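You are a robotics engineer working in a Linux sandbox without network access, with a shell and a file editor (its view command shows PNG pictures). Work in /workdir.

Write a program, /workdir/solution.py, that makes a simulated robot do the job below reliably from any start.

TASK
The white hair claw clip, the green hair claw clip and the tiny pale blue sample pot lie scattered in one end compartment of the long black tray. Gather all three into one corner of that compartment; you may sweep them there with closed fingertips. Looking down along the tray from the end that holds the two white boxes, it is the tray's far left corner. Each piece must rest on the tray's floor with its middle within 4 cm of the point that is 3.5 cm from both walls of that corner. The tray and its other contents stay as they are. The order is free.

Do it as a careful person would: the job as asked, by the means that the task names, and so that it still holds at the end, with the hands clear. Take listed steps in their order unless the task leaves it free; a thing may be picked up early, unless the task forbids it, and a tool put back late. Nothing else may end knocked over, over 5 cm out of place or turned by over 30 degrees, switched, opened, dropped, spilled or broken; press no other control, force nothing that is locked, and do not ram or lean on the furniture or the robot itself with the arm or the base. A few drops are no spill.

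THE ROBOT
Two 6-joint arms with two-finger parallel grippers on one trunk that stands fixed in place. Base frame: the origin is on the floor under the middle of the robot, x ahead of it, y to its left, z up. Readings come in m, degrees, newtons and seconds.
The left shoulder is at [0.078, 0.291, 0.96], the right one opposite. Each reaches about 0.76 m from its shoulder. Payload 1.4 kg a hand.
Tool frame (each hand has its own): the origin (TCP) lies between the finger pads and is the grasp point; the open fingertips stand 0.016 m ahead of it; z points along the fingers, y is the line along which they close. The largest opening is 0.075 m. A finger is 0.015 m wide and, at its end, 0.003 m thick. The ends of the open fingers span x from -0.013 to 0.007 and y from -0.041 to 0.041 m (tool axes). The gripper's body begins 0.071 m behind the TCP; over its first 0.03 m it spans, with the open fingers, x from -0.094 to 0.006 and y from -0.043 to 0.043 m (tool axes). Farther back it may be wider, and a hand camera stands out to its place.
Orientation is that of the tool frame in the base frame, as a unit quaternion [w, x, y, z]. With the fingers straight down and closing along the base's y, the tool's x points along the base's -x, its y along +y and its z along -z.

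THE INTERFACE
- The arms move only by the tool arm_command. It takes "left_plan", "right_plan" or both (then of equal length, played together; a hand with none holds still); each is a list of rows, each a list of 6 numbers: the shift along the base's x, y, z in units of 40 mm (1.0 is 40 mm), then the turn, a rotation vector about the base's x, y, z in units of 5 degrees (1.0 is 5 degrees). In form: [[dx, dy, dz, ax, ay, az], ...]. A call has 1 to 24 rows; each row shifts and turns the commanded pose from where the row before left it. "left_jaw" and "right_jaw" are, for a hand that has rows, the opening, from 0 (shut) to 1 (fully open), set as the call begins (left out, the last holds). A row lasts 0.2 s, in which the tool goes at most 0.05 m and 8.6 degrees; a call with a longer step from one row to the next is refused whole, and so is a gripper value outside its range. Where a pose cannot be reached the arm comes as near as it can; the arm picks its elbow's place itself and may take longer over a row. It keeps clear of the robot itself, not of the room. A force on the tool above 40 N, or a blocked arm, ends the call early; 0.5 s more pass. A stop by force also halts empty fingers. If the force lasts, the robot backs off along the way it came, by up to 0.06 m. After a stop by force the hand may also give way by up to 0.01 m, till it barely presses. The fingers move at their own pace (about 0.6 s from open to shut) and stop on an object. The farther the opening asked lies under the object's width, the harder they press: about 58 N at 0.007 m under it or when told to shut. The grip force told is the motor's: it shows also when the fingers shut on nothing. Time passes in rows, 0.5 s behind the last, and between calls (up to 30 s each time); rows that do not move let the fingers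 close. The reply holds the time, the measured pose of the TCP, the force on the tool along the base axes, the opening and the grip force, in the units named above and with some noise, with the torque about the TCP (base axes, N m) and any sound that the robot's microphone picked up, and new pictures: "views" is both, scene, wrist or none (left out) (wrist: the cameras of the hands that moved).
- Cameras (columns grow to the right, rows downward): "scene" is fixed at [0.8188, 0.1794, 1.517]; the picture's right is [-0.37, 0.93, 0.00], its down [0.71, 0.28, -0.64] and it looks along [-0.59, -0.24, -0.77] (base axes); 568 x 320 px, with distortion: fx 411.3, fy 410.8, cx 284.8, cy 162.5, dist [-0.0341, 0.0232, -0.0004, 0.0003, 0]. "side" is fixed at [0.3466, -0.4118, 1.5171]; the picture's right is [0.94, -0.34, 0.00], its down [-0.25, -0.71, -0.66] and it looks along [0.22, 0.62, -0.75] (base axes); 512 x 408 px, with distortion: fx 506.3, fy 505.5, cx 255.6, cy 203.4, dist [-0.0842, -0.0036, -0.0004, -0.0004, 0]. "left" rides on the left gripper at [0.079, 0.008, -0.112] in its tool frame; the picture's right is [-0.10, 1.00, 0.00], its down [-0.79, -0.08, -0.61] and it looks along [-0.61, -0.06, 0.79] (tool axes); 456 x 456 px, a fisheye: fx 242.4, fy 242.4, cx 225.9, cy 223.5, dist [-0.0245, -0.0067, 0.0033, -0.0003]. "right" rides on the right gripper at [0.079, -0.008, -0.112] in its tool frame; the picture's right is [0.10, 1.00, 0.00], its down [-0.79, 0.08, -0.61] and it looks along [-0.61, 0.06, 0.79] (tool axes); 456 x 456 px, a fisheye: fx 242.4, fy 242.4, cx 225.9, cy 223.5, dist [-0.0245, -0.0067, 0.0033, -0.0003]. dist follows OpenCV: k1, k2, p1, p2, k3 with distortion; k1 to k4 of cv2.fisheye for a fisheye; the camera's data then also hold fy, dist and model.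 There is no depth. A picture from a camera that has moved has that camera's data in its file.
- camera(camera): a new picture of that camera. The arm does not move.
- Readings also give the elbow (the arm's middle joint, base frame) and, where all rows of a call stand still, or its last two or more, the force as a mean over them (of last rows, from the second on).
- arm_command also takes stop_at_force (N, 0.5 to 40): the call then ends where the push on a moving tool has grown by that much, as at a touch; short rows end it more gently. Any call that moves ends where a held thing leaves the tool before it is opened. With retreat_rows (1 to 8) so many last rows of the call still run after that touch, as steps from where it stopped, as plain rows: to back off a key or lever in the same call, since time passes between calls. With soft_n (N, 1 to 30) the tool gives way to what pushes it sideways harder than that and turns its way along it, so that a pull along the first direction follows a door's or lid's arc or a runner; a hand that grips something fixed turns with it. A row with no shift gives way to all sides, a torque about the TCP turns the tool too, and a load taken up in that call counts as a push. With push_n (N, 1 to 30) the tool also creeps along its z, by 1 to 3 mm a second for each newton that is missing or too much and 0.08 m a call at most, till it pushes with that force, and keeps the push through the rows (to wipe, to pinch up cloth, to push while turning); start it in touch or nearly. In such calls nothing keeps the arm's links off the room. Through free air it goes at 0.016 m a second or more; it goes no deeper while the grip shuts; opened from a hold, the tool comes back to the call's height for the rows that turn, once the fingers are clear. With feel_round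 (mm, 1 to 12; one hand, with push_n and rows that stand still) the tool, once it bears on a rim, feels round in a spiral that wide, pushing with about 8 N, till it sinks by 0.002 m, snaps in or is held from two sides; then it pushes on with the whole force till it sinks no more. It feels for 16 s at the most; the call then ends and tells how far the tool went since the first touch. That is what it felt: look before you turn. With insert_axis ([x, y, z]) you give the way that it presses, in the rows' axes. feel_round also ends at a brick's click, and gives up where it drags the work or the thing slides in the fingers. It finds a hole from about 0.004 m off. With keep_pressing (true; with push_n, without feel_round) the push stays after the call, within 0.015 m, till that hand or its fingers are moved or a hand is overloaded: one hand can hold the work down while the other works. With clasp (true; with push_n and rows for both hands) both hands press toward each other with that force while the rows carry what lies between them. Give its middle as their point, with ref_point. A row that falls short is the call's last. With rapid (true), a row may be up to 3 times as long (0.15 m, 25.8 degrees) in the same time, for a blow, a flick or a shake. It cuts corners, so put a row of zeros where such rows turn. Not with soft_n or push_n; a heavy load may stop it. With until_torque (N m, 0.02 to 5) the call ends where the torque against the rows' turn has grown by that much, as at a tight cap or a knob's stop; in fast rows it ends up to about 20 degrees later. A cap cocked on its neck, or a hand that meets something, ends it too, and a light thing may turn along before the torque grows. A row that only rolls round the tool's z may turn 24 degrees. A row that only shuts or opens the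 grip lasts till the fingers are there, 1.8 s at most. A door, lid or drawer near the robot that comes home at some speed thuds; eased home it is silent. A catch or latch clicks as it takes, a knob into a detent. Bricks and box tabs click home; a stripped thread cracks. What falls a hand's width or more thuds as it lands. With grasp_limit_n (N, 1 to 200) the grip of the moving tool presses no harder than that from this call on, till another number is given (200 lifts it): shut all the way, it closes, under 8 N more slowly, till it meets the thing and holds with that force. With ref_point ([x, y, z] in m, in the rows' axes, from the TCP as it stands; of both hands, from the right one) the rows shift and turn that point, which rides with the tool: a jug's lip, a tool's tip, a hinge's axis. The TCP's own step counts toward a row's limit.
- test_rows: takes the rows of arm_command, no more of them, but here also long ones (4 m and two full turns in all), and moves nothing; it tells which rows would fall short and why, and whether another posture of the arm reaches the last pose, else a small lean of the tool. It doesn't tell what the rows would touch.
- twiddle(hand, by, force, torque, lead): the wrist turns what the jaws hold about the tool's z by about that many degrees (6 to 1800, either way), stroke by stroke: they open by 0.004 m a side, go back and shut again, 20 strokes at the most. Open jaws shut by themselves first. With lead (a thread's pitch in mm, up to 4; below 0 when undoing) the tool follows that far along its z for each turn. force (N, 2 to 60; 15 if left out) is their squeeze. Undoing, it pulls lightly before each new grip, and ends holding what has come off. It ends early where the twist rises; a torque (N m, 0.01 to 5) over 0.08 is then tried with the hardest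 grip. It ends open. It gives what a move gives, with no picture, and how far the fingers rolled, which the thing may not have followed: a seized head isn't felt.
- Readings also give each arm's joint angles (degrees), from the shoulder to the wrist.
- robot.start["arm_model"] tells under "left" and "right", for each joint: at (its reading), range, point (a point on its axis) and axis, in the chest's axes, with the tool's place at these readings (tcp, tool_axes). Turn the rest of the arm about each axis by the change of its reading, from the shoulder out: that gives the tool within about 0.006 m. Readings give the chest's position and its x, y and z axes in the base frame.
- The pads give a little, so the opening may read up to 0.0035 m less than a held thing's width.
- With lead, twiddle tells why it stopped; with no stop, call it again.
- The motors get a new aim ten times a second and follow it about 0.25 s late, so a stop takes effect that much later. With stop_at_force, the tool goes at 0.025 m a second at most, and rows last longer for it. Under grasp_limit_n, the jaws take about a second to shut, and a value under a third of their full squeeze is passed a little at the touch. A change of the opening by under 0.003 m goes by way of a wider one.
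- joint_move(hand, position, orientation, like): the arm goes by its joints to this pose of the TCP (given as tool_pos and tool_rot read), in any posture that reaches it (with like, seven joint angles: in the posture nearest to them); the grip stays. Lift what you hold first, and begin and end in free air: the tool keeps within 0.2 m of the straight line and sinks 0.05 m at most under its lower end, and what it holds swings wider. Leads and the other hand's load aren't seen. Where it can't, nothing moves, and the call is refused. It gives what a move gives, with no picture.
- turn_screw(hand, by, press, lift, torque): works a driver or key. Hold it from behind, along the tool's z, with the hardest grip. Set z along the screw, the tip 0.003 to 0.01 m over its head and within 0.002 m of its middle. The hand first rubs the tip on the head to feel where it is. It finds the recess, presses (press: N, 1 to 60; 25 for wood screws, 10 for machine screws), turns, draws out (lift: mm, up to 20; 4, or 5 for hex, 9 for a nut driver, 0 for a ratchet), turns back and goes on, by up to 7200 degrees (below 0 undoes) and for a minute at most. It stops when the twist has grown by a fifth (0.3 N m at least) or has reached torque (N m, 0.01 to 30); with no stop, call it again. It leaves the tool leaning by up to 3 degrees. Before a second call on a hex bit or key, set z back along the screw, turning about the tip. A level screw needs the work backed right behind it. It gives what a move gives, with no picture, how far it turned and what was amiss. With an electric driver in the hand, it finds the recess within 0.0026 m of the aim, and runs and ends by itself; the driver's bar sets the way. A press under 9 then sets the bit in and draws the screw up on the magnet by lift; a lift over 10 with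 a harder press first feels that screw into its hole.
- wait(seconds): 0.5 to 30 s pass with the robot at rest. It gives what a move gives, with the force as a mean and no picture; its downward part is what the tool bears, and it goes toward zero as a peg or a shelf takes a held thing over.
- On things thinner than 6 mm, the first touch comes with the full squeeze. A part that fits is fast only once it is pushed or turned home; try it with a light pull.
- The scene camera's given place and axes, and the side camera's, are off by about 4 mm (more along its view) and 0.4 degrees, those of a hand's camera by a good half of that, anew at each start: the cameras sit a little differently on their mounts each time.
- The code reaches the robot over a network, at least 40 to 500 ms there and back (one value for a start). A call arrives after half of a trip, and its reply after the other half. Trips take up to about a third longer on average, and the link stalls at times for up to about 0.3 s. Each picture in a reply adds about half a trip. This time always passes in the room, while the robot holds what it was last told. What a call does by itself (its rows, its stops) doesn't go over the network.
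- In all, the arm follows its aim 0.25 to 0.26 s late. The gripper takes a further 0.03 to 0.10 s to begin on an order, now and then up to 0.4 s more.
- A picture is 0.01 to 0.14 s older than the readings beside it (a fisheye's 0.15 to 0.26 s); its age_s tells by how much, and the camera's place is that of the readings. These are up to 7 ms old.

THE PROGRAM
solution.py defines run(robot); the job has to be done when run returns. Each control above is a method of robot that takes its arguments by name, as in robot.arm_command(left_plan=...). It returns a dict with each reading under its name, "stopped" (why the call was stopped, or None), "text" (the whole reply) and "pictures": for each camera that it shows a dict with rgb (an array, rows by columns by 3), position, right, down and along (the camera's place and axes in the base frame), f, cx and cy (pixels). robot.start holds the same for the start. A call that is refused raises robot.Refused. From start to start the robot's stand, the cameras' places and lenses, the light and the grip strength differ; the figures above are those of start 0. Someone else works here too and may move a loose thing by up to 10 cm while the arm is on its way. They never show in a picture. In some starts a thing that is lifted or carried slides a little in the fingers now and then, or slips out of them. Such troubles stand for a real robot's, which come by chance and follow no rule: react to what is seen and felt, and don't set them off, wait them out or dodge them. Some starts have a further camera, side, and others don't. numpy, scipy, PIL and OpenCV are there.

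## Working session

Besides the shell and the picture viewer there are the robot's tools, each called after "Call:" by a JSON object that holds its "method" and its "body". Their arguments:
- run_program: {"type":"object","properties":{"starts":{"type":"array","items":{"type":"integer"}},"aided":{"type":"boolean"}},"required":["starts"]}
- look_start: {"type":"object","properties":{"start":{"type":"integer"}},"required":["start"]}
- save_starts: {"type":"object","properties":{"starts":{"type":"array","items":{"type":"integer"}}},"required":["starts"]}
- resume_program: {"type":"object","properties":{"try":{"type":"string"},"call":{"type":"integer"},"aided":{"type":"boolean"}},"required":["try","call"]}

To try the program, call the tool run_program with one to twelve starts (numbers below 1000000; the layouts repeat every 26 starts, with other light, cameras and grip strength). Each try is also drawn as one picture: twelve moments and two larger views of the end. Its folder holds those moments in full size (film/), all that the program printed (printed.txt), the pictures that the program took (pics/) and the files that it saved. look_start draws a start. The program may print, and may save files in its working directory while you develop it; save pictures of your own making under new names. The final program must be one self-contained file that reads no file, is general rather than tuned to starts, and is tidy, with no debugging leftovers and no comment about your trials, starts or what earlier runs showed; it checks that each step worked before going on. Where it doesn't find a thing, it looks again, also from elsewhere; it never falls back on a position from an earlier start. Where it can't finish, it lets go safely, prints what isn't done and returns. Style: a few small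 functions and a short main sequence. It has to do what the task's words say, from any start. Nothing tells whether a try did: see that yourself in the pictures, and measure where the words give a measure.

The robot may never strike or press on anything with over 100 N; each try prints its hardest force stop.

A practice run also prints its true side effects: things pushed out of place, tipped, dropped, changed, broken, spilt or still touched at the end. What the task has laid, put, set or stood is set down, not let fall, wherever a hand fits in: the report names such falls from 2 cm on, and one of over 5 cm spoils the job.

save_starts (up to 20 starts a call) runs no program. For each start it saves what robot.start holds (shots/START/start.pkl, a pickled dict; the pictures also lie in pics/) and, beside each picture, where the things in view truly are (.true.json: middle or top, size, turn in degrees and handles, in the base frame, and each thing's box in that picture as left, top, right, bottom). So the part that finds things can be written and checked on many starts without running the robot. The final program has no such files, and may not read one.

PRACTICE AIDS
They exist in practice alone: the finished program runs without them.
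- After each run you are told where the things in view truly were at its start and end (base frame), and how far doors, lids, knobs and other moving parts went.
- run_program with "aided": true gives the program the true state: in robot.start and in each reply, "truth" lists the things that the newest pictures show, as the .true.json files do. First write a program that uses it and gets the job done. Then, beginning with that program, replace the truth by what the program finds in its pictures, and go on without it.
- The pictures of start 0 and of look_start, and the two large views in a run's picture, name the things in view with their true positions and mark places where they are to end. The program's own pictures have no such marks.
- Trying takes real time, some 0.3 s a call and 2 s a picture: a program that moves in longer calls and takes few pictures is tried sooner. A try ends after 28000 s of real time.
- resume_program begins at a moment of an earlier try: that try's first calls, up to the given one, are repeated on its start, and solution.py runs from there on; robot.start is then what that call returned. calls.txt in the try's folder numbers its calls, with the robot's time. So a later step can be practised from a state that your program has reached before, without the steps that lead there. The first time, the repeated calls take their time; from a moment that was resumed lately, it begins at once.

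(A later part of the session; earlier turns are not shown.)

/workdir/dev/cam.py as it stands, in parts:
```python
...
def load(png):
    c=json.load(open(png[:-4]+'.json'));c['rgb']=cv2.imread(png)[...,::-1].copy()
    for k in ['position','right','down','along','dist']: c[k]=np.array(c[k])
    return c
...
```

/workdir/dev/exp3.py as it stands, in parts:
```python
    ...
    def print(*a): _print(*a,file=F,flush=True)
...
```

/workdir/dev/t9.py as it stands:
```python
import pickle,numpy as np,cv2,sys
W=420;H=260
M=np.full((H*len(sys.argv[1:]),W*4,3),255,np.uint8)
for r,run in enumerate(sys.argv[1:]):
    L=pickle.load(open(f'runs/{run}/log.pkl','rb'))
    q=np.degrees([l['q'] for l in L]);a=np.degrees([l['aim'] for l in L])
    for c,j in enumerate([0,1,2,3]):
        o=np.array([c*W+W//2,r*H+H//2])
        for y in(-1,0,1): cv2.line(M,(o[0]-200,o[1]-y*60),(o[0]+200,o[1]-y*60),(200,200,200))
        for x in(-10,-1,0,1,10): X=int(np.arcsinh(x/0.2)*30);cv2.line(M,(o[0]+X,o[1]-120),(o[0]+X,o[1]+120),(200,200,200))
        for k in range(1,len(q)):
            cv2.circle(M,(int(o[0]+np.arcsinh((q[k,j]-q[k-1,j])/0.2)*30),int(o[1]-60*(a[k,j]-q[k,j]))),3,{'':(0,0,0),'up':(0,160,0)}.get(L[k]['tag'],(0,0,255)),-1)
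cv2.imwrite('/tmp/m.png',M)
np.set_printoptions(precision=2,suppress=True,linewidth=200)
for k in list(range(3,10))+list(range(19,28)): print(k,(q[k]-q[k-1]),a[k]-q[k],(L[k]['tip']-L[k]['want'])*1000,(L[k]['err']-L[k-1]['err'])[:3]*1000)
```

Call:
{"method": "run_program", "body": {"starts": [2,3,4,5,6,7], "aided": true}}

```text
start 2: the program ran to its end; ended at 268 s after 66 calls; force stops 0; side effects: none; picture: runs/006_start2/film.png
truly, at the start (base frame, m): sample pot middle [0.55, -0.039, 0.808], turned -90.0 degrees; lift-out tray lash compartment top [0.55, -0.069, 0.803], turned -90.0 degrees; hair claw clip middle [0.509, -0.095, 0.816], turned -90.0 degrees; hair claw clip middle [0.503, -0.049, 0.815], turned -90.0 degrees; hair claw jaw middle [0.52, -0.095, 0.813], turned to -0.0 degrees (shut 0.0, open 50.0); hoop earring middle [0.513, 0.045, 0.805], turned -80.0 degrees; blotting sheet box middle [0.516, 0.169, 0.814], turned -91.0 degrees; hair claw jaw middle [0.513, -0.049, 0.812], turned to -0.0 degrees (shut 0.0, open 50.0); lift-out tray middle [0.55, 0.05, 0.826], turned -90.0 degrees; sample pot lid middle [0.55, -0.039, 0.814], turned -90.0 degrees; earring card middle [0.578, 0.05, 0.803], turned -76.0 degrees; hoop earring middle [0.581, 0.054, 0.805], turned 180.0 degrees; nail gem box middle [0.584, 0.169, 0.814], turned -89.0 degrees
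truly, at the end (base frame, m): sample pot middle [0.598, -0.097, 0.808], turned -83.0 degrees; lift-out tray lash compartment top [0.551, -0.069, 0.803], turned -90.0 degrees; hair claw clip middle [0.567, -0.093, 0.816], turned -87.0 degrees; hair claw clip middle [0.586, -0.073, 0.815], turned -67.0 degrees; lift-out tray middle [0.551, 0.05, 0.826], turned -90.0 degrees; hoop earring middle [0.514, 0.045, 0.805], turned -80.0 degrees; hair claw jaw middle [0.596, -0.07, 0.812], turned to -0.0 degrees (shut 0.0, open 50.0); hair claw jaw middle [0.578, -0.093, 0.813], turned to -0.0 degrees (shut 0.0, open 50.0); earring card middle [0.579, 0.05, 0.803], turned -76.0 degrees; hoop earring middle [0.582, 0.054, 0.805], turned -180.0 degrees; sample pot lid middle [0.598, -0.097, 0.814], turned -83.0 degrees; blotting sheet box middle [0.516, 0.169, 0.814], turned -91.0 degrees; nail gem box middle [0.584, 0.169, 0.814], turned -89.0 degrees; bronzer compact lid middle [0.74, 0.0, 0.813], turned to -0.0 degrees (shut 0.0, open 120.0); bronzer compact middle [0.74, 0.0, 0.804], turned -90.0 degrees; rinsing bowl middle [0.74, 0.14, 0.828], turned -90.0 degrees
truly, parts that move: hair claw jaw turns from 0 (shut) to 50 (open) degrees: -0 at the start, -0 to -0 on the way, -0 at the end; hair claw jaw turns from 0 (shut) to 50 (open) degrees: -0 at the start, -0 to -0 on the way, -0 at the end; straightener arm turns from 0 (shut) to 7 (open) degrees: -0 at the start, -0 to -0 on the way, -0 at the end; bronzer compact lid turns from 0 (shut) to 120 (open) degrees: -0 at the start, -0 to -0 on the way, -0 at the end; hair claw jaw turns from 0 (shut) to 50 (open) degrees: -0 at the start, -0 to -0 on the way, -0 at the end; hair claw jaw turns from 0 (shut) to 50 (open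) degrees: -0 at the start, -0 to -0 on the way, -0 at the end; hair claw jaw turns from 0 (shut) to 50 (open) degrees: -0 at the start, -0 to -0 on the way, -0 at the end; hair claw jaw turns from 0 (shut) to 50 (open) degrees: -0 at the start, -0 to -0 on the way, -0 at the end

start 3: the program ran to its end; ended at 301 s after 85 calls; force stops 0; side effects: none; picture: runs/006_start3/film.png
truly, at the start (base frame, m): sample pot middle [0.5, 0.011, 0.808], turned -90.0 degrees; lift-out tray lash compartment top [0.5, -0.019, 0.803], turned -90.0 degrees; hair claw clip middle [0.459, -0.045, 0.816], turned -90.0 degrees; hair claw clip middle [0.453, 0.001, 0.815], turned -90.0 degrees; blotting sheet box middle [0.466, 0.219, 0.814], turned -91.0 degrees; hoop earring middle [0.463, 0.095, 0.805], turned -80.0 degrees; lift-out tray middle [0.5, 0.1, 0.826], turned -90.0 degrees; hair claw jaw middle [0.463, 0.001, 0.812], turned to -0.0 degrees (shut 0.0, open 50.0); hair claw jaw middle [0.47, -0.045, 0.813], turned to -0.0 degrees (shut 0.0, open 50.0); sample pot lid middle [0.5, 0.011, 0.814], turned -90.0 degrees; earring card middle [0.528, 0.1, 0.803], turned -76.0 degrees; hoop earring middle [0.531, 0.104, 0.805], turned 180.0 degrees; nail gem box middle [0.534, 0.219, 0.814], turned -89.0 degrees; rinsing bowl middle [0.69, 0.19, 0.828], turned -90.0 degrees; bronzer compact lid middle [0.69, 0.05, 0.813], turned to -0.0 degrees (shut 0.0, open 120.0)
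truly, at the end (base frame, m): sample pot middle [0.554, -0.032, 0.808], turned -72.0 degrees; lift-out tray lash compartment top [0.5, -0.019, 0.803], turned -90.0 degrees; hair claw clip middle [0.525, -0.049, 0.816], turned -92.0 degrees; hair claw clip middle [0.522, -0.012, 0.815], turned -109.0 degrees; hair claw jaw middle [0.531, -0.015, 0.812], turned to -0.0 degrees (shut 0.0, open 50.0); sample pot lid middle [0.554, -0.032, 0.814], turned -72.0 degrees; hair claw jaw middle [0.535, -0.05, 0.813], turned to -0.0 degrees (shut 0.0, open 50.0); lift-out tray middle [0.5, 0.1, 0.826], turned -90.0 degrees; earring card middle [0.528, 0.1, 0.803], turned -76.0 degrees; hoop earring middle [0.463, 0.095, 0.805], turned -80.0 degrees; hoop earring middle [0.531, 0.104, 0.805], turned -180.0 degrees; bronzer compact lid middle [0.69, 0.05, 0.813], turned to -0.0 degrees (shut 0.0, open 120.0); bronzer compact middle [0.69, 0.05, 0.804], turned -90.0 degrees; nail gem box middle [0.534, 0.219, 0.814], turned -89.0 degrees; blotting sheet box middle [0.466, 0.219, 0.814], turned -91.0 degrees; rinsing bowl middle [0.69, 0.19, 0.828], turned -90.0 degrees
truly, parts that move: hair claw jaw turns from 0 (shut) to 50 (open) degrees: -0 at the start, -0 to -0 on the way, -0 at the end; hair claw jaw turns from 0 (shut) to 50 (open) degrees: -0 at the start, -0 to -0 on the way, -0 at the end; bronzer compact lid turns from 0 (shut) to 120 (open) degrees: -0 at the start, -0 to -0 on the way, -0 at the end; straightener arm turns from 0 (shut) to 7 (open) degrees: -0 at the start, -0 to -0 on the way, -0 at the end; hair claw jaw turns from 0 (shut) to 50 (open) degrees: -0 at the start, -0 to -0 on the way, -0 at the end; hair claw jaw turns from 0 (shut) to 50 (open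) degrees: -0 at the start, -0 to -0 on the way, -0 at the end; hair claw jaw turns from 0 (shut) to 50 (open) degrees: -0 at the start, -0 to -0 on the way, -0 at the end; hair claw jaw turns from 0 (shut) to 50 (open) degrees: -0 at the start, -0 to -0 on the way, -0 at the end

start 4: the program ran to its end; ended at 178 s after 52 calls; force stops 0; side effects: none; picture: runs/006_start4/film.png
truly, at the start (base frame, m): sample pot middle [0.5, 0.061, 0.808], turned -90.0 degrees; lift-out tray lash compartment top [0.5, 0.031, 0.803], turned -90.0 degrees; hair claw clip middle [0.459, 0.005, 0.816], turned -90.0 degrees; hair claw clip middle [0.453, 0.051, 0.815], turned -90.0 degrees; hoop earring middle [0.463, 0.145, 0.805], turned -80.0 degrees; hair claw jaw middle [0.463, 0.051, 0.812], turned to -0.0 degrees (shut 0.0, open 50.0); blotting sheet box middle [0.466, 0.269, 0.814], turned -91.0 degrees; lift-out tray middle [0.5, 0.15, 0.826], turned -90.0 degrees; sample pot lid middle [0.5, 0.061, 0.814], turned -90.0 degrees; hair claw jaw middle [0.47, 0.005, 0.813], turned to -0.0 degrees (shut 0.0, open 50.0); earring card middle [0.528, 0.15, 0.803], turned -76.0 degrees; hoop earring middle [0.531, 0.154, 0.805], turned 180.0 degrees; nail gem box middle [0.534, 0.269, 0.814], turned -89.0 degrees; rinsing bowl middle [0.69, 0.24, 0.828], turned -90.0 degrees; bronzer compact lid middle [0.69, 0.1, 0.813], turned to -0.0 degrees (shut 0.0, open 120.0)
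truly, at the end (base frame, m): sample pot middle [0.55, 0.023, 0.808], turned -81.0 degrees; lift-out tray lash compartment top [0.5, 0.031, 0.803], turned -90.0 degrees; hair claw clip middle [0.523, -0.007, 0.816], turned -102.0 degrees; hair claw clip middle [0.517, 0.029, 0.815], turned -112.0 degrees; hair claw jaw middle [0.534, -0.01, 0.813], turned to -0.0 degrees (shut 0.0, open 50.0); hair claw jaw middle [0.526, 0.025, 0.812], turned to -0.0 degrees (shut 0.0, open 50.0); sample pot lid middle [0.55, 0.023, 0.814], turned -81.0 degrees; lift-out tray middle [0.5, 0.15, 0.826], turned -90.0 degrees; hoop earring middle [0.463, 0.145, 0.805], turned -80.0 degrees; earring card middle [0.528, 0.15, 0.803], turned -76.0 degrees; hoop earring middle [0.531, 0.154, 0.805], turned -180.0 degrees; bronzer compact lid middle [0.69, 0.1, 0.813], turned to -0.0 degrees (shut 0.0, open 120.0); bronzer compact middle [0.69, 0.1, 0.804], turned -90.0 degrees; blotting sheet box middle [0.466, 0.269, 0.814], turned -91.0 degrees; nail gem box middle [0.534, 0.269, 0.814], turned -89.0 degrees; brow gel cap middle [0.78, 0.091, 0.808], turned 90.0 degrees
truly, parts that move: hair claw jaw turns from 0 (shut) to 50 (open) degrees: -0 at the start, -0 to -0 on the way, -0 at the end; hair claw jaw turns from 0 (shut) to 50 (open) degrees: -0 at the start, -0 to -0 on the way, -0 at the end; bronzer compact lid turns from 0 (shut) to 120 (open) degrees: -0 at the start, -0 to -0 on the way, -0 at the end; hair claw jaw turns from 0 (shut) to 50 (open) degrees: -0 at the start, -0 to -0 on the way, -0 at the end; hair claw jaw turns from 0 (shut) to 50 (open) degrees: -0 at the start, -0 to -0 on the way, -0 at the end; hair claw jaw turns from 0 (shut) to 50 (open) degrees: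 -0 at the start, -0 to -0 on the way, -0 at the end; hair claw jaw turns from 0 (shut) to 50 (open) degrees: -0 at the start, -0 to -0 on the way, -0 at the end; hair claw jaw turns from 0 (shut) to 50 (open) degrees: -0 at the start, -0 to -0 on the way, -0 at the end

start 5: the program ran to its end; ended at 223 s after 62 calls; force stops 0; side effects: none; picture: runs/006_start5/film.png
truly, at the start (base frame, m): lift-out tray lash compartment top [0.5, -0.069, 0.803], turned -90.0 degrees; hair claw clip middle [0.459, -0.095, 0.816], turned -90.0 degrees; hair claw clip middle [0.453, -0.049, 0.815], turned -90.0 degrees; hair claw jaw middle [0.47, -0.095, 0.813], turned to -0.0 degrees (shut 0.0, open 50.0); hoop earring middle [0.463, 0.045, 0.805], turned -80.0 degrees; blotting sheet box middle [0.466, 0.169, 0.814], turned -91.0 degrees; hair claw jaw middle [0.463, -0.049, 0.812], turned to -0.0 degrees (shut 0.0, open 50.0); lift-out tray middle [0.5, 0.05, 0.826], turned -90.0 degrees; sample pot lid middle [0.5, -0.039, 0.814], turned -90.0 degrees; earring card middle [0.528, 0.05, 0.803], turned -76.0 degrees; hoop earring middle [0.531, 0.054, 0.805], turned 180.0 degrees; nail gem box middle [0.534, 0.169, 0.814], turned -89.0 degrees
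truly, at the end (base frame, m): sample pot middle [0.555, -0.085, 0.808], turned -79.0 degrees; lift-out tray lash compartment top [0.5, -0.069, 0.803], turned -90.0 degrees; hair claw clip middle [0.522, -0.099, 0.816], turned -95.0 degrees; hair claw clip middle [0.522, -0.062, 0.815], turned -106.0 degrees; hair claw jaw middle [0.532, -0.1, 0.813], turned to -0.0 degrees (shut 0.0, open 50.0); sample pot lid middle [0.555, -0.085, 0.814], turned -79.0 degrees; hair claw jaw middle [0.531, -0.065, 0.812], turned to -0.0 degrees (shut 0.0, open 50.0); lift-out tray middle [0.5, 0.05, 0.826], turned -90.0 degrees; earring card middle [0.528, 0.05, 0.803], turned -76.0 degrees; hoop earring middle [0.531, 0.054, 0.805], turned 180.0 degrees; hoop earring middle [0.463, 0.045, 0.805], turned -80.0 degrees; bronzer compact lid middle [0.69, 0.0, 0.813], turned to -0.0 degrees (shut 0.0, open 120.0); bronzer compact middle [0.69, 0.0, 0.804], turned -90.0 degrees; blotting sheet box middle [0.466, 0.169, 0.814], turned -91.0 degrees; nail gem box middle [0.534, 0.169, 0.814], turned -89.0 degrees; brow gel cap middle [0.78, -0.009, 0.808], turned 90.0 degrees
truly, parts that move: hair claw jaw turns from 0 (shut) to 50 (open) degrees: -0 at the start, -0 to -0 on the way, -0 at the end; hair claw jaw turns from 0 (shut) to 50 (open) degrees: -0 at the start, -0 to -0 on the way, -0 at the end; straightener arm turns from 0 (shut) to 7 (open) degrees: -0 at the start, -0 to -0 on the way, -0 at the end; bronzer compact lid turns from 0 (shut) to 120 (open) degrees: -0 at the start, -0 to -0 on the way, -0 at the end; hair claw jaw turns from 0 (shut) to 50 (open) degrees: -0 at the start, -0 to -0 on the way, -0 at the end; hair claw jaw turns from 0 (shut) to 50 (open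) degrees: -0 at the start, -0 to -0 on the way, -0 at the end; hair claw jaw turns from 0 (shut) to 50 (open) degrees: -0 at the start, -0 to -0 on the way, -0 at the end; hair claw jaw turns from 0 (shut) to 50 (open) degrees: -0 at the start, -0 to -0 on the way, -0 at the end

start 6: the program ran to its end; ended at 308 s after 87 calls; force stops 0; side effects: none; picture: runs/006_start6/film.png
truly, at the start (base frame, m): sample pot middle [0.55, -0.039, 0.808], turned -90.0 degrees; lift-out tray lash compartment top [0.55, -0.069, 0.803], turned -90.0 degrees; hair claw clip middle [0.509, -0.095, 0.816], turned -90.0 degrees; hair claw clip middle [0.503, -0.049, 0.815], turned -90.0 degrees; hair claw jaw middle [0.52, -0.095, 0.813], turned to -0.0 degrees (shut 0.0, open 50.0); hair claw jaw middle [0.513, -0.049, 0.812], turned to -0.0 degrees (shut 0.0, open 50.0); hoop earring middle [0.513, 0.045, 0.805], turned -80.0 degrees; blotting sheet box middle [0.516, 0.169, 0.814], turned -91.0 degrees; sample pot lid middle [0.55, -0.039, 0.814], turned -90.0 degrees; lift-out tray middle [0.55, 0.05, 0.826], turned -90.0 degrees; earring card middle [0.578, 0.05, 0.803], turned -76.0 degrees; hoop earring middle [0.581, 0.054, 0.805], turned 180.0 degrees; nail gem box middle [0.584, 0.169, 0.814], turned -89.0 degrees
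truly, at the end (base frame, m): sample pot middle [0.605, -0.083, 0.808], turned -80.0 degrees; lift-out tray lash compartment top [0.55, -0.069, 0.803], turned -90.0 degrees; hair claw clip middle [0.573, -0.099, 0.816], turned -89.0 degrees; hair claw clip middle [0.574, -0.064, 0.815], turned -103.0 degrees; hair claw jaw middle [0.584, -0.067, 0.812], turned to -0.0 degrees (shut 0.0, open 50.0); sample pot lid middle [0.605, -0.083, 0.814], turned -80.0 degrees; hair claw jaw middle [0.584, -0.099, 0.813], turned to -0.0 degrees (shut 0.0, open 50.0); lift-out tray middle [0.55, 0.05, 0.826], turned -90.0 degrees; earring card middle [0.578, 0.05, 0.803], turned -76.0 degrees; hoop earring middle [0.513, 0.045, 0.805], turned -80.0 degrees; hoop earring middle [0.581, 0.054, 0.805], turned -180.0 degrees; bronzer compact lid middle [0.74, 0.0, 0.813], turned to -0.0 degrees (shut 0.0, open 120.0); bronzer compact middle [0.74, 0.0, 0.804], turned -90.0 degrees; nail gem box middle [0.584, 0.169, 0.814], turned -89.0 degrees; blotting sheet box middle [0.516, 0.169, 0.814], turned -91.0 degrees; rinsing bowl middle [0.74, 0.14, 0.828], turned -90.0 degrees
truly, parts that move: hair claw jaw turns from 0 (shut) to 50 (open) degrees: -0 at the start, -0 to -0 on the way, -0 at the end; hair claw jaw turns from 0 (shut) to 50 (open) degrees: -0 at the start, -0 to -0 on the way, -0 at the end; straightener arm turns from 0 (shut) to 7 (open) degrees: -0 at the start, -0 to -0 on the way, -0 at the end; bronzer compact lid turns from 0 (shut) to 120 (open) degrees: -0 at the start, -0 to -0 on the way, -0 at the end; hair claw jaw turns from 0 (shut) to 50 (open) degrees: -0 at the start, -0 to -0 on the way, -0 at the end; hair claw jaw turns from 0 (shut) to 50 (open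) degrees: -0 at the start, -0 to -0 on the way, -0 at the end; hair claw jaw turns from 0 (shut) to 50 (open) degrees: -0 at the start, -0 to -0 on the way, -0 at the end; hair claw jaw turns from 0 (shut) to 50 (open) degrees: -0 at the start, -0 to -0 on the way, -0 at the end

start 7: the program ran to its end; ended at 226 s after 62 calls; force stops 0; side effects: none; picture: runs/006_start7/film.png
truly, at the start (base frame, m): sample pot middle [0.5, 0.011, 0.808], turned -90.0 degrees; lift-out tray lash compartment top [0.5, -0.019, 0.803], turned -90.0 degrees; hair claw clip middle [0.459, -0.045, 0.816], turned -90.0 degrees; hair claw clip middle [0.453, 0.001, 0.815], turned -90.0 degrees; hoop earring middle [0.463, 0.095, 0.805], turned -80.0 degrees; blotting sheet box middle [0.466, 0.219, 0.814], turned -91.0 degrees; hair claw jaw middle [0.47, -0.045, 0.813], turned to -0.0 degrees (shut 0.0, open 50.0); lift-out tray middle [0.5, 0.1, 0.826], turned -90.0 degrees; hair claw jaw middle [0.463, 0.001, 0.812], turned to -0.0 degrees (shut 0.0, open 50.0); sample pot lid middle [0.5, 0.011, 0.814], turned -90.0 degrees; earring card middle [0.528, 0.1, 0.803], turned -76.0 degrees; hoop earring middle [0.531, 0.104, 0.805], turned 180.0 degrees; nail gem box middle [0.534, 0.219, 0.814], turned -89.0 degrees; rinsing bowl middle [0.69, 0.19, 0.828], turned -90.0 degrees; bronzer compact lid middle [0.69, 0.05, 0.813], turned to -0.0 degrees (shut 0.0, open 120.0); bronzer compact middle [0.69, 0.05, 0.804], turned -90.0 degrees
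truly, at the end (base frame, m): sample pot middle [0.554, -0.034, 0.808], turned -68.0 degrees; lift-out tray lash compartment top [0.5, -0.019, 0.803], turned -90.0 degrees; hair claw clip middle [0.516, -0.048, 0.816], turned -93.0 degrees; hair claw clip middle [0.526, -0.012, 0.815], turned -107.0 degrees; lift-out tray middle [0.5, 0.1, 0.826], turned -90.0 degrees; hair claw jaw middle [0.535, -0.015, 0.812], turned to -0.0 degrees (shut 0.0, open 50.0); hoop earring middle [0.463, 0.095, 0.805], turned -80.0 degrees; earring card middle [0.528, 0.1, 0.803], turned -76.0 degrees; hoop earring middle [0.531, 0.104, 0.805], turned -180.0 degrees; hair claw jaw middle [0.527, -0.049, 0.813], turned to -0.0 degrees (shut 0.0, open 50.0); sample pot lid middle [0.554, -0.034, 0.814], turned -68.0 degrees; blotting sheet box middle [0.466, 0.219, 0.814], turned -91.0 degrees; nail gem box middle [0.534, 0.219, 0.814], turned -89.0 degrees; bronzer compact lid middle [0.69, 0.05, 0.813], turned to -0.0 degrees (shut 0.0, open 120.0); bronzer compact middle [0.69, 0.05, 0.804], turned -90.0 degrees; rinsing bowl middle [0.69, 0.19, 0.828], turned -90.0 degrees
truly, parts that move: hair claw jaw turns from 0 (shut) to 50 (open) degrees: -0 at the start, -0 to -0 on the way, -0 at the end; hair claw jaw turns from 0 (shut) to 50 (open) degrees: -0 at the start, -0 to -0 on the way, -0 at the end; bronzer compact lid turns from 0 (shut) to 120 (open) degrees: -0 at the start, -0 to -0 on the way, -0 at the end; straightener arm turns from 0 (shut) to 7 (open) degrees: -0 at the start, -0 to -0 on the way, -0 at the end; hair claw jaw turns from 0 (shut) to 50 (open) degrees: -0 at the start, -0 to -0 on the way, -0 at the end; hair claw jaw turns from 0 (shut) to 50 (open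) degrees: -0 at the start, -0 to -0 on the way, -0 at the end; hair claw jaw turns from 0 (shut) to 50 (open) degrees: -0 at the start, -0 to -0 on the way, -0 at the end; hair claw jaw turns from 0 (shut) to 50 (open) degrees: -0 at the start, -0 to -0 on the way, -0 at the end
```

```bash
cd /workdir && for s in 2 3 6 7; do echo == $s; grep -B2 -E "blocked" runs/006_start$s/trace.txt | sed -e 's/  */ /g' -e 's#/-90/0##g'; grep -E "^STROKE|^\[\(" runs/006_start$s/trace.txt| sed -e 's/  */ /g'; done; python3 - <<'E'
import pickle,numpy as np
np.set_printoptions(precision=1,suppress=True)
for s in range(2,8):
    L=pickle.load(open(f'/workdir/runs/006_start{s}/log.pkl','rb'))
    M=np.array([(l['tip']-l['want'])*1000 for l in L if l['tag']==''])
    print(s,M.std(0),M.min(0),M.max(0))
E
```

```text
== 2
 [ 12.9 -115.6 9.4] miss [0.5 3.6 3.1] err [-11.1 -1.8 -0.4] F [1.3, 0.6, 1.8] P[48,-147,11]/-83/0 W[19,-104,14]/-80/10 G[-41,-145,13] T[0,0,23]
 [ 26.3 -119.2 9.4] miss [-6.8 4.8 4. ] err [-11.4 -0.9 0.2] F [-4.3, -0.2, 3.2] P[48,-147,11]/-83/0 W[24,-104,14]/-77/11 G[-40,-145,13] T[0,0,23]
blocked
[('green', 69), ('white', 85), ('pot', 60)]
STROKE [ 0. -89.] way -55 tw 0.0 rake -0.0 lean -0.50 flip -1 room 5.4 land -0.7 risk 10 -> [ 42.9 -150.3] 6.2
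[('green', 69), ('white', 85), ('pot', 16)]
STROKE [-42. -99.] way -15 tw 0.26 rake 0.1 lean -0.50 flip -1 room 3.0 land 2.7 risk 21 -> [ 40.4 -121.1] 3.7
[('green', 68), ('white', 36), ('pot', 17)]
STROKE [ 30. -104.] way -65 tw 0.0 rake -0.1 lean -0.50 flip -1 room 7.0 land -6.3 risk 8 -> [ 39.5 -124.4] 3.8
[('green', 68), ('white', 20), ('pot', 17)]
STROKE [ -34.5 -145. ] way 0 tw 0.0 rake -0.0 lean -0.17 flip -1 room 6.4 land -3.9 risk 2 -> [ 21.7 -145. ] 3.8
[('green', 11), ('white', 20), ('pot', 17)]
== 3
[('green', 69), ('white', 85), ('pot', 60)]
STROKE [ 0. -89.] way -45 tw 0.0 rake -0.0 lean -0.50 flip -1 room 6.9 land -2.9 risk 9 -> [ 50.2 -139.2] 8.0
[('green', 69), ('white', 85), ('pot', 22)]
STROKE [ -35.5 -145. ] way -5 tw 0.0 rake -0.0 lean -0.17 flip -1 room 4.9 land -0.5 risk 4 -> [ 27.7 -150.5] 3.2
[('green', 10), ('white', 85), ('pot', 22)]
STROKE [ 27.5 -148. ] way -40 tw 0.0 rake -0.4 lean -0.17 flip -1 room 7.0 land -7.0 risk 3 -> [ 30.8 -150.8] 4.1
[('green', 9), ('white', 85), ('pot', 22)]
STROKE [ 28.5 -147.5] way -50 tw 0.0 rake -0.1 lean -0.33 flip -1 room 7.0 land -7.0 risk 3 -> [ 31.1 -150.6] 5.0
[('green', 11), ('white', 85), ('pot', 22)]
STROKE [-41.5 -99. ] way -15 tw 0.26 rake 0.1 lean -0.33 flip -1 room 3.9 land 0.9 risk 13 -> [ 23.8 -116.5] 4.9
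[('green', 10), ('white', 31), ('pot', 22)]
STROKE [ 23. -110.5] way -55 tw 0.0 rake -0.2 lean -0.50 flip -1 room 7.0 land -7.0 risk 8 -> [ 27.8 -117.3] 4.2
== 6
[('green', 69), ('white', 85), ('pot', 60)]
STROKE [ 0. -89.] way -45 tw 0.0 rake -0.0 lean -0.50 flip -1 room 6.9 land -2.9 risk 9 -> [ 50.2 -139.2] 5.7
[('green', 69), ('white', 85), ('pot', 22)]
STROKE [ -35.5 -145. ] way -5 tw 0.0 rake -0.0 lean -0.17 flip -1 room 4.9 land -0.5 risk 4 -> [ 27.5 -150.5] 3.5
[('green', 10), ('white', 85), ('pot', 22)]
STROKE [ 28.5 -148. ] way -50 tw 0.0 rake -0.2 lean -0.33 flip -1 room 7.0 land -7.0 risk 3 -> [ 31.5 -151.6] 4.8
[('green', 10), ('white', 85), ('pot', 22)]
STROKE [-42. -99.] way -15 tw 0.26 rake 0.1 lean -0.50 flip -1 room 3.0 land 2.7 risk 21 -> [ 23.9 -116.7] 5.5
[('green', 10), ('white', 37), ('pot', 23)]
STROKE [ 16. -106.5] way -50 tw 0.0 rake -0.2 lean -0.50 flip -1 room 7.0 land -7.0 risk 8 -> [ 26.1 -118.5] 4.4
[('green', 10), ('white', 29), ('pot', 23)]
STROKE [ 24.5 -111.5] way -50 tw 0.0 rake -0.2 lean -0.50 flip -1 room 7.0 land -7.0 risk 8 -> [ 30.7 -118.8] 4.3
== 7
[('green', 69), ('white', 85), ('pot', 60)]
STROKE [ 0. -89.] way -45 tw 0.0 rake -0.0 lean -0.50 flip -1 room 6.9 land -2.9 risk 9 -> [ 50.2 -139.2] 10.0
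[('green', 69), ('white', 85), ('pot', 21)]
STROKE [ -35.5 -145. ] way -5 tw 0.0 rake 0.1 lean -0.17 flip -1 room 5.9 land -4.0 risk 3 -> [ 22.7 -150.1] 3.7
[('green', 15), ('white', 85), ('pot', 22)]
STROKE [-41.5 -99. ] way -15 tw 0.26 rake 0.1 lean -0.33 flip -1 room 3.9 land 0.9 risk 13 -> [ 26.9 -117.3] 3.6
[('green', 15), ('white', 29), ('pot', 22)]
STROKE [ 27. -111.] way -55 tw 0.0 rake -0.1 lean -0.50 flip -1 room 7.0 land -7.0 risk 8 -> [ 32.4 -118.7] 4.4
[('green', 15), ('white', 26), ('pot', 22)]
2 [1.7 1.2 2.1] [-6.8 -1.5 -4.9] [3.8 4.8 4. ]
3 [1.2 0.9 1.9] [-2.6 -2.3 -4.2] [2.8 2.8 3.9]
4 [1.4 0.8 1.9] [-2.6 -1.2 -4.3] [3.  1.6 4.2]
5 [1.5 1.1 2. ] [-4.2 -2.4 -3.4] [3.3 2.1 4.9]
6 [1.2 1.1 2.2] [-2.5 -1.6 -7.7] [3.4 3.4 4.2]
7 [1.3 0.8 1.8] [-3.2 -1.5 -2.7] [2.  1.9 4.5]
```

```bash
cd /workdir && sed -n 4,60p runs/006_start6/trace.txt | sed -e 's/  */ /g' -e 's#/-90/0##g' -e 's/P\[.*//' | grep -v "^\[(" | head -34; sed -n 21,36p runs/006_start2/trace.txt | sed -e 's/  */ /g' -e 's#/-90/0##g' -e 's/P\[[^ ]* //' -e 's/G\[.*//'; python3 dev/t9.py 006_start2 006_start4 006_start6
```

```text
STROKE [ 0. -89.] way -45 tw 0.0 rake -0.0 lean -0.50 flip -1 room 6.9 land -2.9 risk 9 -> [ 50.2 -139.2] 5.7
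hover [-16. -75.5 78.1] miss [ 6.8 -7.4 3.3] err [-1.3 -9.9 -9.9] F [6.3, 3.1, 0.8] 
 [-16. -75.5 43.1] miss [-0.3 -0.1 -0.5] err [ -1.2 -10.3 -9.8] F [5.8, 3.4, 0.4] 
 [-16. -75.5 32.1] miss [0.3 0.7 3.4] err [-1.4 -9.6 -8.9] F [0.5, 0.0, 1.9] 
 [-16. -75.5 24.1] miss [0.3 0.6 2.5] err [-1.6 -8.6 -8.5] F [0.5, 0.7, 1.5] 
 [-14.6 -76.9 16.6] miss [-0.8 0.5 0.8] err [-2.1 -7.8 -8.6] F [0.1, -0.2, 1.9] 
 [-13.2 -78.3 9.1] miss [-1.6 -1.5 -3.2] err [-2.2 -7.7 -7.8] F [-6.3, -3.4, 1.0] 
 [ -4.4 -87.1 9.2] miss [ 0.8 2. -1.3] err [-2.6 -7.4 -8.4] F [-2.0, -0.2, 1.8] 
 [ 4.4 -96. 9.3] miss [-1.4 -0.8 -2.2] err [-2.9 -7.3 -9.6] F [2.0, 1.7, -1.9] 
 [ 13.2 -104.8 9.4] miss [0.7 0. 0.8] err [-2.5 -7.5 -8.3] F [-6.3, -3.5, 0.1] 
 [ 22. -113.6 9.4] miss [-2. 1.2 -1.2] err [-2.9 -6.7 -8.4] F [-6.0, -2.8, 0.2] 
 [ 30.8 -122.4 9.4] miss [-0.8 -0.1 0.8] err [-2.9 -6. -8.4] F [-4.2, -2.0, 0.8] 
 [ 39.6 -131.2 9.5] miss [ 0.2 -0.1 -0.9] err [-2.7 -6.5 -8.4] F [-5.1, -3.1, 0.6] 
up [ 37.7 -129.1 20. ] miss [ 0.6 -3.5 -4.9] err [-1.8 -8.9 -9.5] F [1.6, 1.2, -1.1] 
up [ 37.7 -129.1 75. ] miss [-1.7 -0. -4.2] err [-1.8 -8.6 -9.9] F [-0.6, -1.5, -2.3] 
view [ 20. -167.5 91.7] miss [-8.5 5.4 -0. ] err [-7.9 -4. -8.2] F [3.7, 1.8, 1.5] 
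STROKE [ -35.5 -145. ] way -5 tw 0.0 rake -0.0 lean -0.17 flip -1 room 4.9 land -0.5 risk 4 -> [ 27.5 -150.5] 3.5
hover [ -54.9 -145.9 76.2] miss [ 6.3 -3.8 3.3] err [-1.6 -7.7 -5.9] F [-2.3, -1.1, -1.6] 
 [ -54.9 -145.9 41.2] miss [2. 0.5 0.4] err [-1. -8.7 -5.3] F [6.9, 2.3, 1.0] 
 [ -54.9 -145.9 30.2] miss [ 1. 0.7 -1.2] err [-0.8 -8.8 -4.8] F [7.6, 3.7, -0.1] 
 [ -54.9 -145.9 22.2] miss [-0.2 0.6 0.1] err [-1. -8.6 -4.9] F [3.4, 0.7, -1.0] 
 [ -52.7 -146.1 14.7] miss [-1. 1. 1.] err [-1.6 -6.8 -3.9] F [-5.4, -2.6, -0.4] 
 [ -50.5 -146.3 7.2] miss [-0.3 1.2 -0.8] err [-1.8 -6.9 -3.7] F [-2.2, -0.6, 0.7] 
 [ -37.7 -147.5 7.2] miss [-1.1 0.5 -1.9] err [-2.3 -6. -5.6] F [-1.9, -0.6, -1.6] 
 [ -24.8 -148.6 7.3] miss [0.3 0.8 2.1] err [-2.1 -5.7 -6.2] F [0.1, -0.4, -1.7] 
 [ -12. -149.7 7.4] miss [ 0.4 1.5 -0.8] err [-2.1 -5.4 -6. ] F [-3.5, -0.1, 1.0] 
 [ 0.8 -150.8 7.5] miss [-1.8 -0. -1.7] err [-2.6 -5.4 -6.4] F [-1.4, -0.2, 1.3] 
 [ 13.6 -151.9 7.6] miss [3. 1.3 2.7] err [-2.6 -5.1 -7. ] F [-6.2, -2.9, -0.2] 
up [ 13.6 -150.4 20. ] miss [-1.9 -2.3 -4.2] err [-2.1 -7.1 -8. ] F [0.3, 0.1, -1.6] 
up [ 13.6 -150.4 75. ] miss [-1.7 -1.9 -1.2] err [-1.9 -7. -7.8] F [0.4, 0.0, -2.9] 
view [ 1.8 -60.6 93.8] miss [ 0.8 -3.2 1.1] err [ -0.7 -10.1 -9. ] F [2.9, 2.7, 1.4] 
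STROKE [ 28.5 -148. ] way -50 tw 0.0 rake -0.2 lean -0.33 flip -1 room 7.0 land -7.0 risk 3 -> [ 31.5 -151.6] 4.8
hover [ 8.6 -127.8 77.5] miss [-1.4 3.7 3.8] err [-3.4 -6.5 -8.1] F [1.6, 0.1, -0.2] 
 [ 8.6 -127.8 42.5] miss [-0.6 -0.8 -7.7] err [-2.9 -6.8 -7.6] F [3.8, 2.9, 1.1] 
STROKE [-42. -99.] way -15 tw 0.26 rake 0.1 lean -0.50 flip -1 room 3.0 land 2.7 risk 21 -> [ 40.4 -121.1] 3.7
hover [-59.5 -96.2 78.3] miss [ 0.2 -5.6 7.9] err [-8.3 -4.8 2.3] F [-0.4, -1.6, -0.2] W[-47,-99,12] 
 [-59.5 -96.2 43.3] miss [0.5 0.4 1.4] err [-8.2 -5.3 2.3] F [4.8, 0.9, -0.4] W[-47,-99,12] 
 [-59.5 -96.2 32.3] miss [1.6 0.6 0.9] err [-8.1 -5.2 2.5] F [6.3, 2.3, 0.2] W[-47,-99,12] 
 [-59.5 -96.2 24.3] miss [0.2 0.5 2. ] err [-8.4 -5.4 3.1] F [-1.4, -2.9, -0.5] W[-47,-99,12] 
 [-56.8 -96.9 16.8] miss [-0. 1.7 -0. ] err [-9.3 -2.9 3.1] F [0.5, 0.6, 2.0] W[-47,-99,12] 
 [-54. -97.7 9.3] miss [3.8 2.3 3.1] err [-9.2 -2.9 2.9] F [-8.1, -3.1, 0.5] W[-41,-99,12]/-86/0 
 [ -40.8 -101.2 9.2] miss [-1. 0.4 -1.8] err [-10.1 -2.3 1.5] F [0.5, 0.1, -1.6] W[-32,-99,12]/-93/0 
 [ -27.5 -104.7 9.2] miss [ 0.1 -0.8 -0.3] err [-10.2 -2.4 0.6] F [2.7, 1.0, -1.7] W[-18,-101,12]/-99/0 
 [ -14.1 -108.3 9.2] miss [1.9 2. 3.3] err [-10.2 -2. 0.9] F [-4.8, -2.7, 0.8] W[-6,-103,14]/-88/11 
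 [ -0.6 -112. 9.3] miss [-0.6 -0.1 -1.3] err [-10.2 -1.9 0.4] F [-0.7, -0.1, 1.3] W[6,-105,13]/-84/4 
 [ 12.9 -115.6 9.4] miss [0.5 3.6 3.1] err [-11.1 -1.8 -0.4] F [1.3, 0.6, 1.8] W[19,-104,14]/-80/10 
 [ 26.3 -119.2 9.4] miss [-6.8 4.8 4. ] err [-11.4 -0.9 0.2] F [-4.3, -0.2, 3.2] W[24,-104,14]/-77/11 
blocked
up [ 16.6 -113.6 20. ] miss [ 4.7 -4.2 -0.6] err [-10.2 -4.8 -1.7] F [7.1, 2.9, -0.3] W[26,-105,13]/-75/4 
up [ 16.6 -113.6 75. ] miss [-0.9 -0.6 -2.7] err [-9.9 -4.9 -1.7] F [-0.1, -0.8, -2.5] W[25,-105,12]/-75/0 
3 [ 0.96 -0.34  9.64 -9.71 -0.16  0.61] [ 0.19 -0.66 -0.11  0.1  -0.3   0.01] [-0.33 -0.14 -0.53] [ 0.15 -0.44  0.15]
4 [-0.12  0.44  1.11 -1.68 -0.36 -0.44] [ 0.19  0.78  0.31 -0.3   0.01 -0.24] [0.32 0.66 3.39] [-0.23  0.72  0.89]
5 [-0.07  0.43  1.36 -1.77  0.07 -0.09] [ 0.11  1.02 -0.05 -0.    0.15 -0.15] [0.35 0.62 2.52] [-0.19  0.99  0.43]
6 [-0.24  0.58  1.01 -1.43  0.02 -0.1 ] [-0.14  1.08 -0.21  0.04 -0.23 -0.29] [-0.8   0.5   0.79] [-0.52  0.81 -0.11]
7 [-0.38  1.27  0.31 -0.84 -0.09 -0.1 ] [-0.08  0.62 -0.23 -0.11 -0.26 -0.36] [-1.61 -1.47 -3.24] [-0.06  0.11  0.77]
8 [-0.36  0.26 -0.72 -0.85  1.81 -1.68] [-0.09  0.31 -0.19  0.22  0.51 -0.24] [ 0.76  1.95 -1.33] [-0.42  0.31 -0.61]
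9 [-0.43 -0.25  0.44 -0.46  2.6  -1.62] [ 0.02 -0.67 -0.44  0.08  0.59 -0.07] [-1.35 -0.8  -2.17] [-0.29  0.17 -1.15]
19 [ 0.33 -0.37  3.7  -3.79  0.66  0.48] [ 0.09 -1.11  0.2  -0.02  0.24  0.03] [ 0.97  0.65 -1.19] [ 0.16 -0.13  0.49]
20 [ 0.07 -0.17  1.84 -1.82  0.09  0.07] [ 0.06 -0.85  0.01 -0.05  0.27  0.09] [-0.23  0.61  0.1 ] [-0.15  0.16 -0.11]
21 [-0.26  1.13 -0.33 -0.44  0.06 -0.12] [-0.04  0.54 -0.21 -0.5   0.24 -0.37] [-1.03  1.    1.05] [-0.62  1.86  0.96]
22 [-0.22  1.22 -0.02 -1.24 -0.19 -0.44] [-0.19  0.36  0.27 -0.29 -0.07 -0.23] [-0.26  1.16 -0.83] [-0.22 -0.09  0.22]
23 [-0.4  -0.05  0.1  -2.28  1.37 -0.19] [-0.   -1.04  0.45 -0.74  0.61 -0.11] [-1.13  0.45 -1.92] [-0.5   0.81 -1.84]
24 [-0.14 -0.4   0.07 -2.52  1.78 -0.32] [-0.11 -0.61  0.26 -0.55  0.41 -0.39] [0.33 0.84 2.13] [ 0.24  0.34 -0.65]
25 [-0.29  0.72 -0.2  -2.61  1.07 -0.73] [-0.1   0.26  0.53 -0.48  0.64 -0.38] [ 0.35  1.49 -0.76] [-0.02  0.33  0.18]
26 [-0.19  0.27  0.17 -2.35  1.61 -0.59] [-0.18  0.34  0.24 -0.54  0.42 -0.46] [-1.82 -0.02 -1.69] [-0.53 -0.06 -0.37]
27 [-0.29  0.25 -0.61 -3.01  1.49 -0.69] [-0.16  0.53 -0.41 -0.17  0.24 -0.51] [2.98 1.28 2.67] [ 0.    0.35 -0.55]
```

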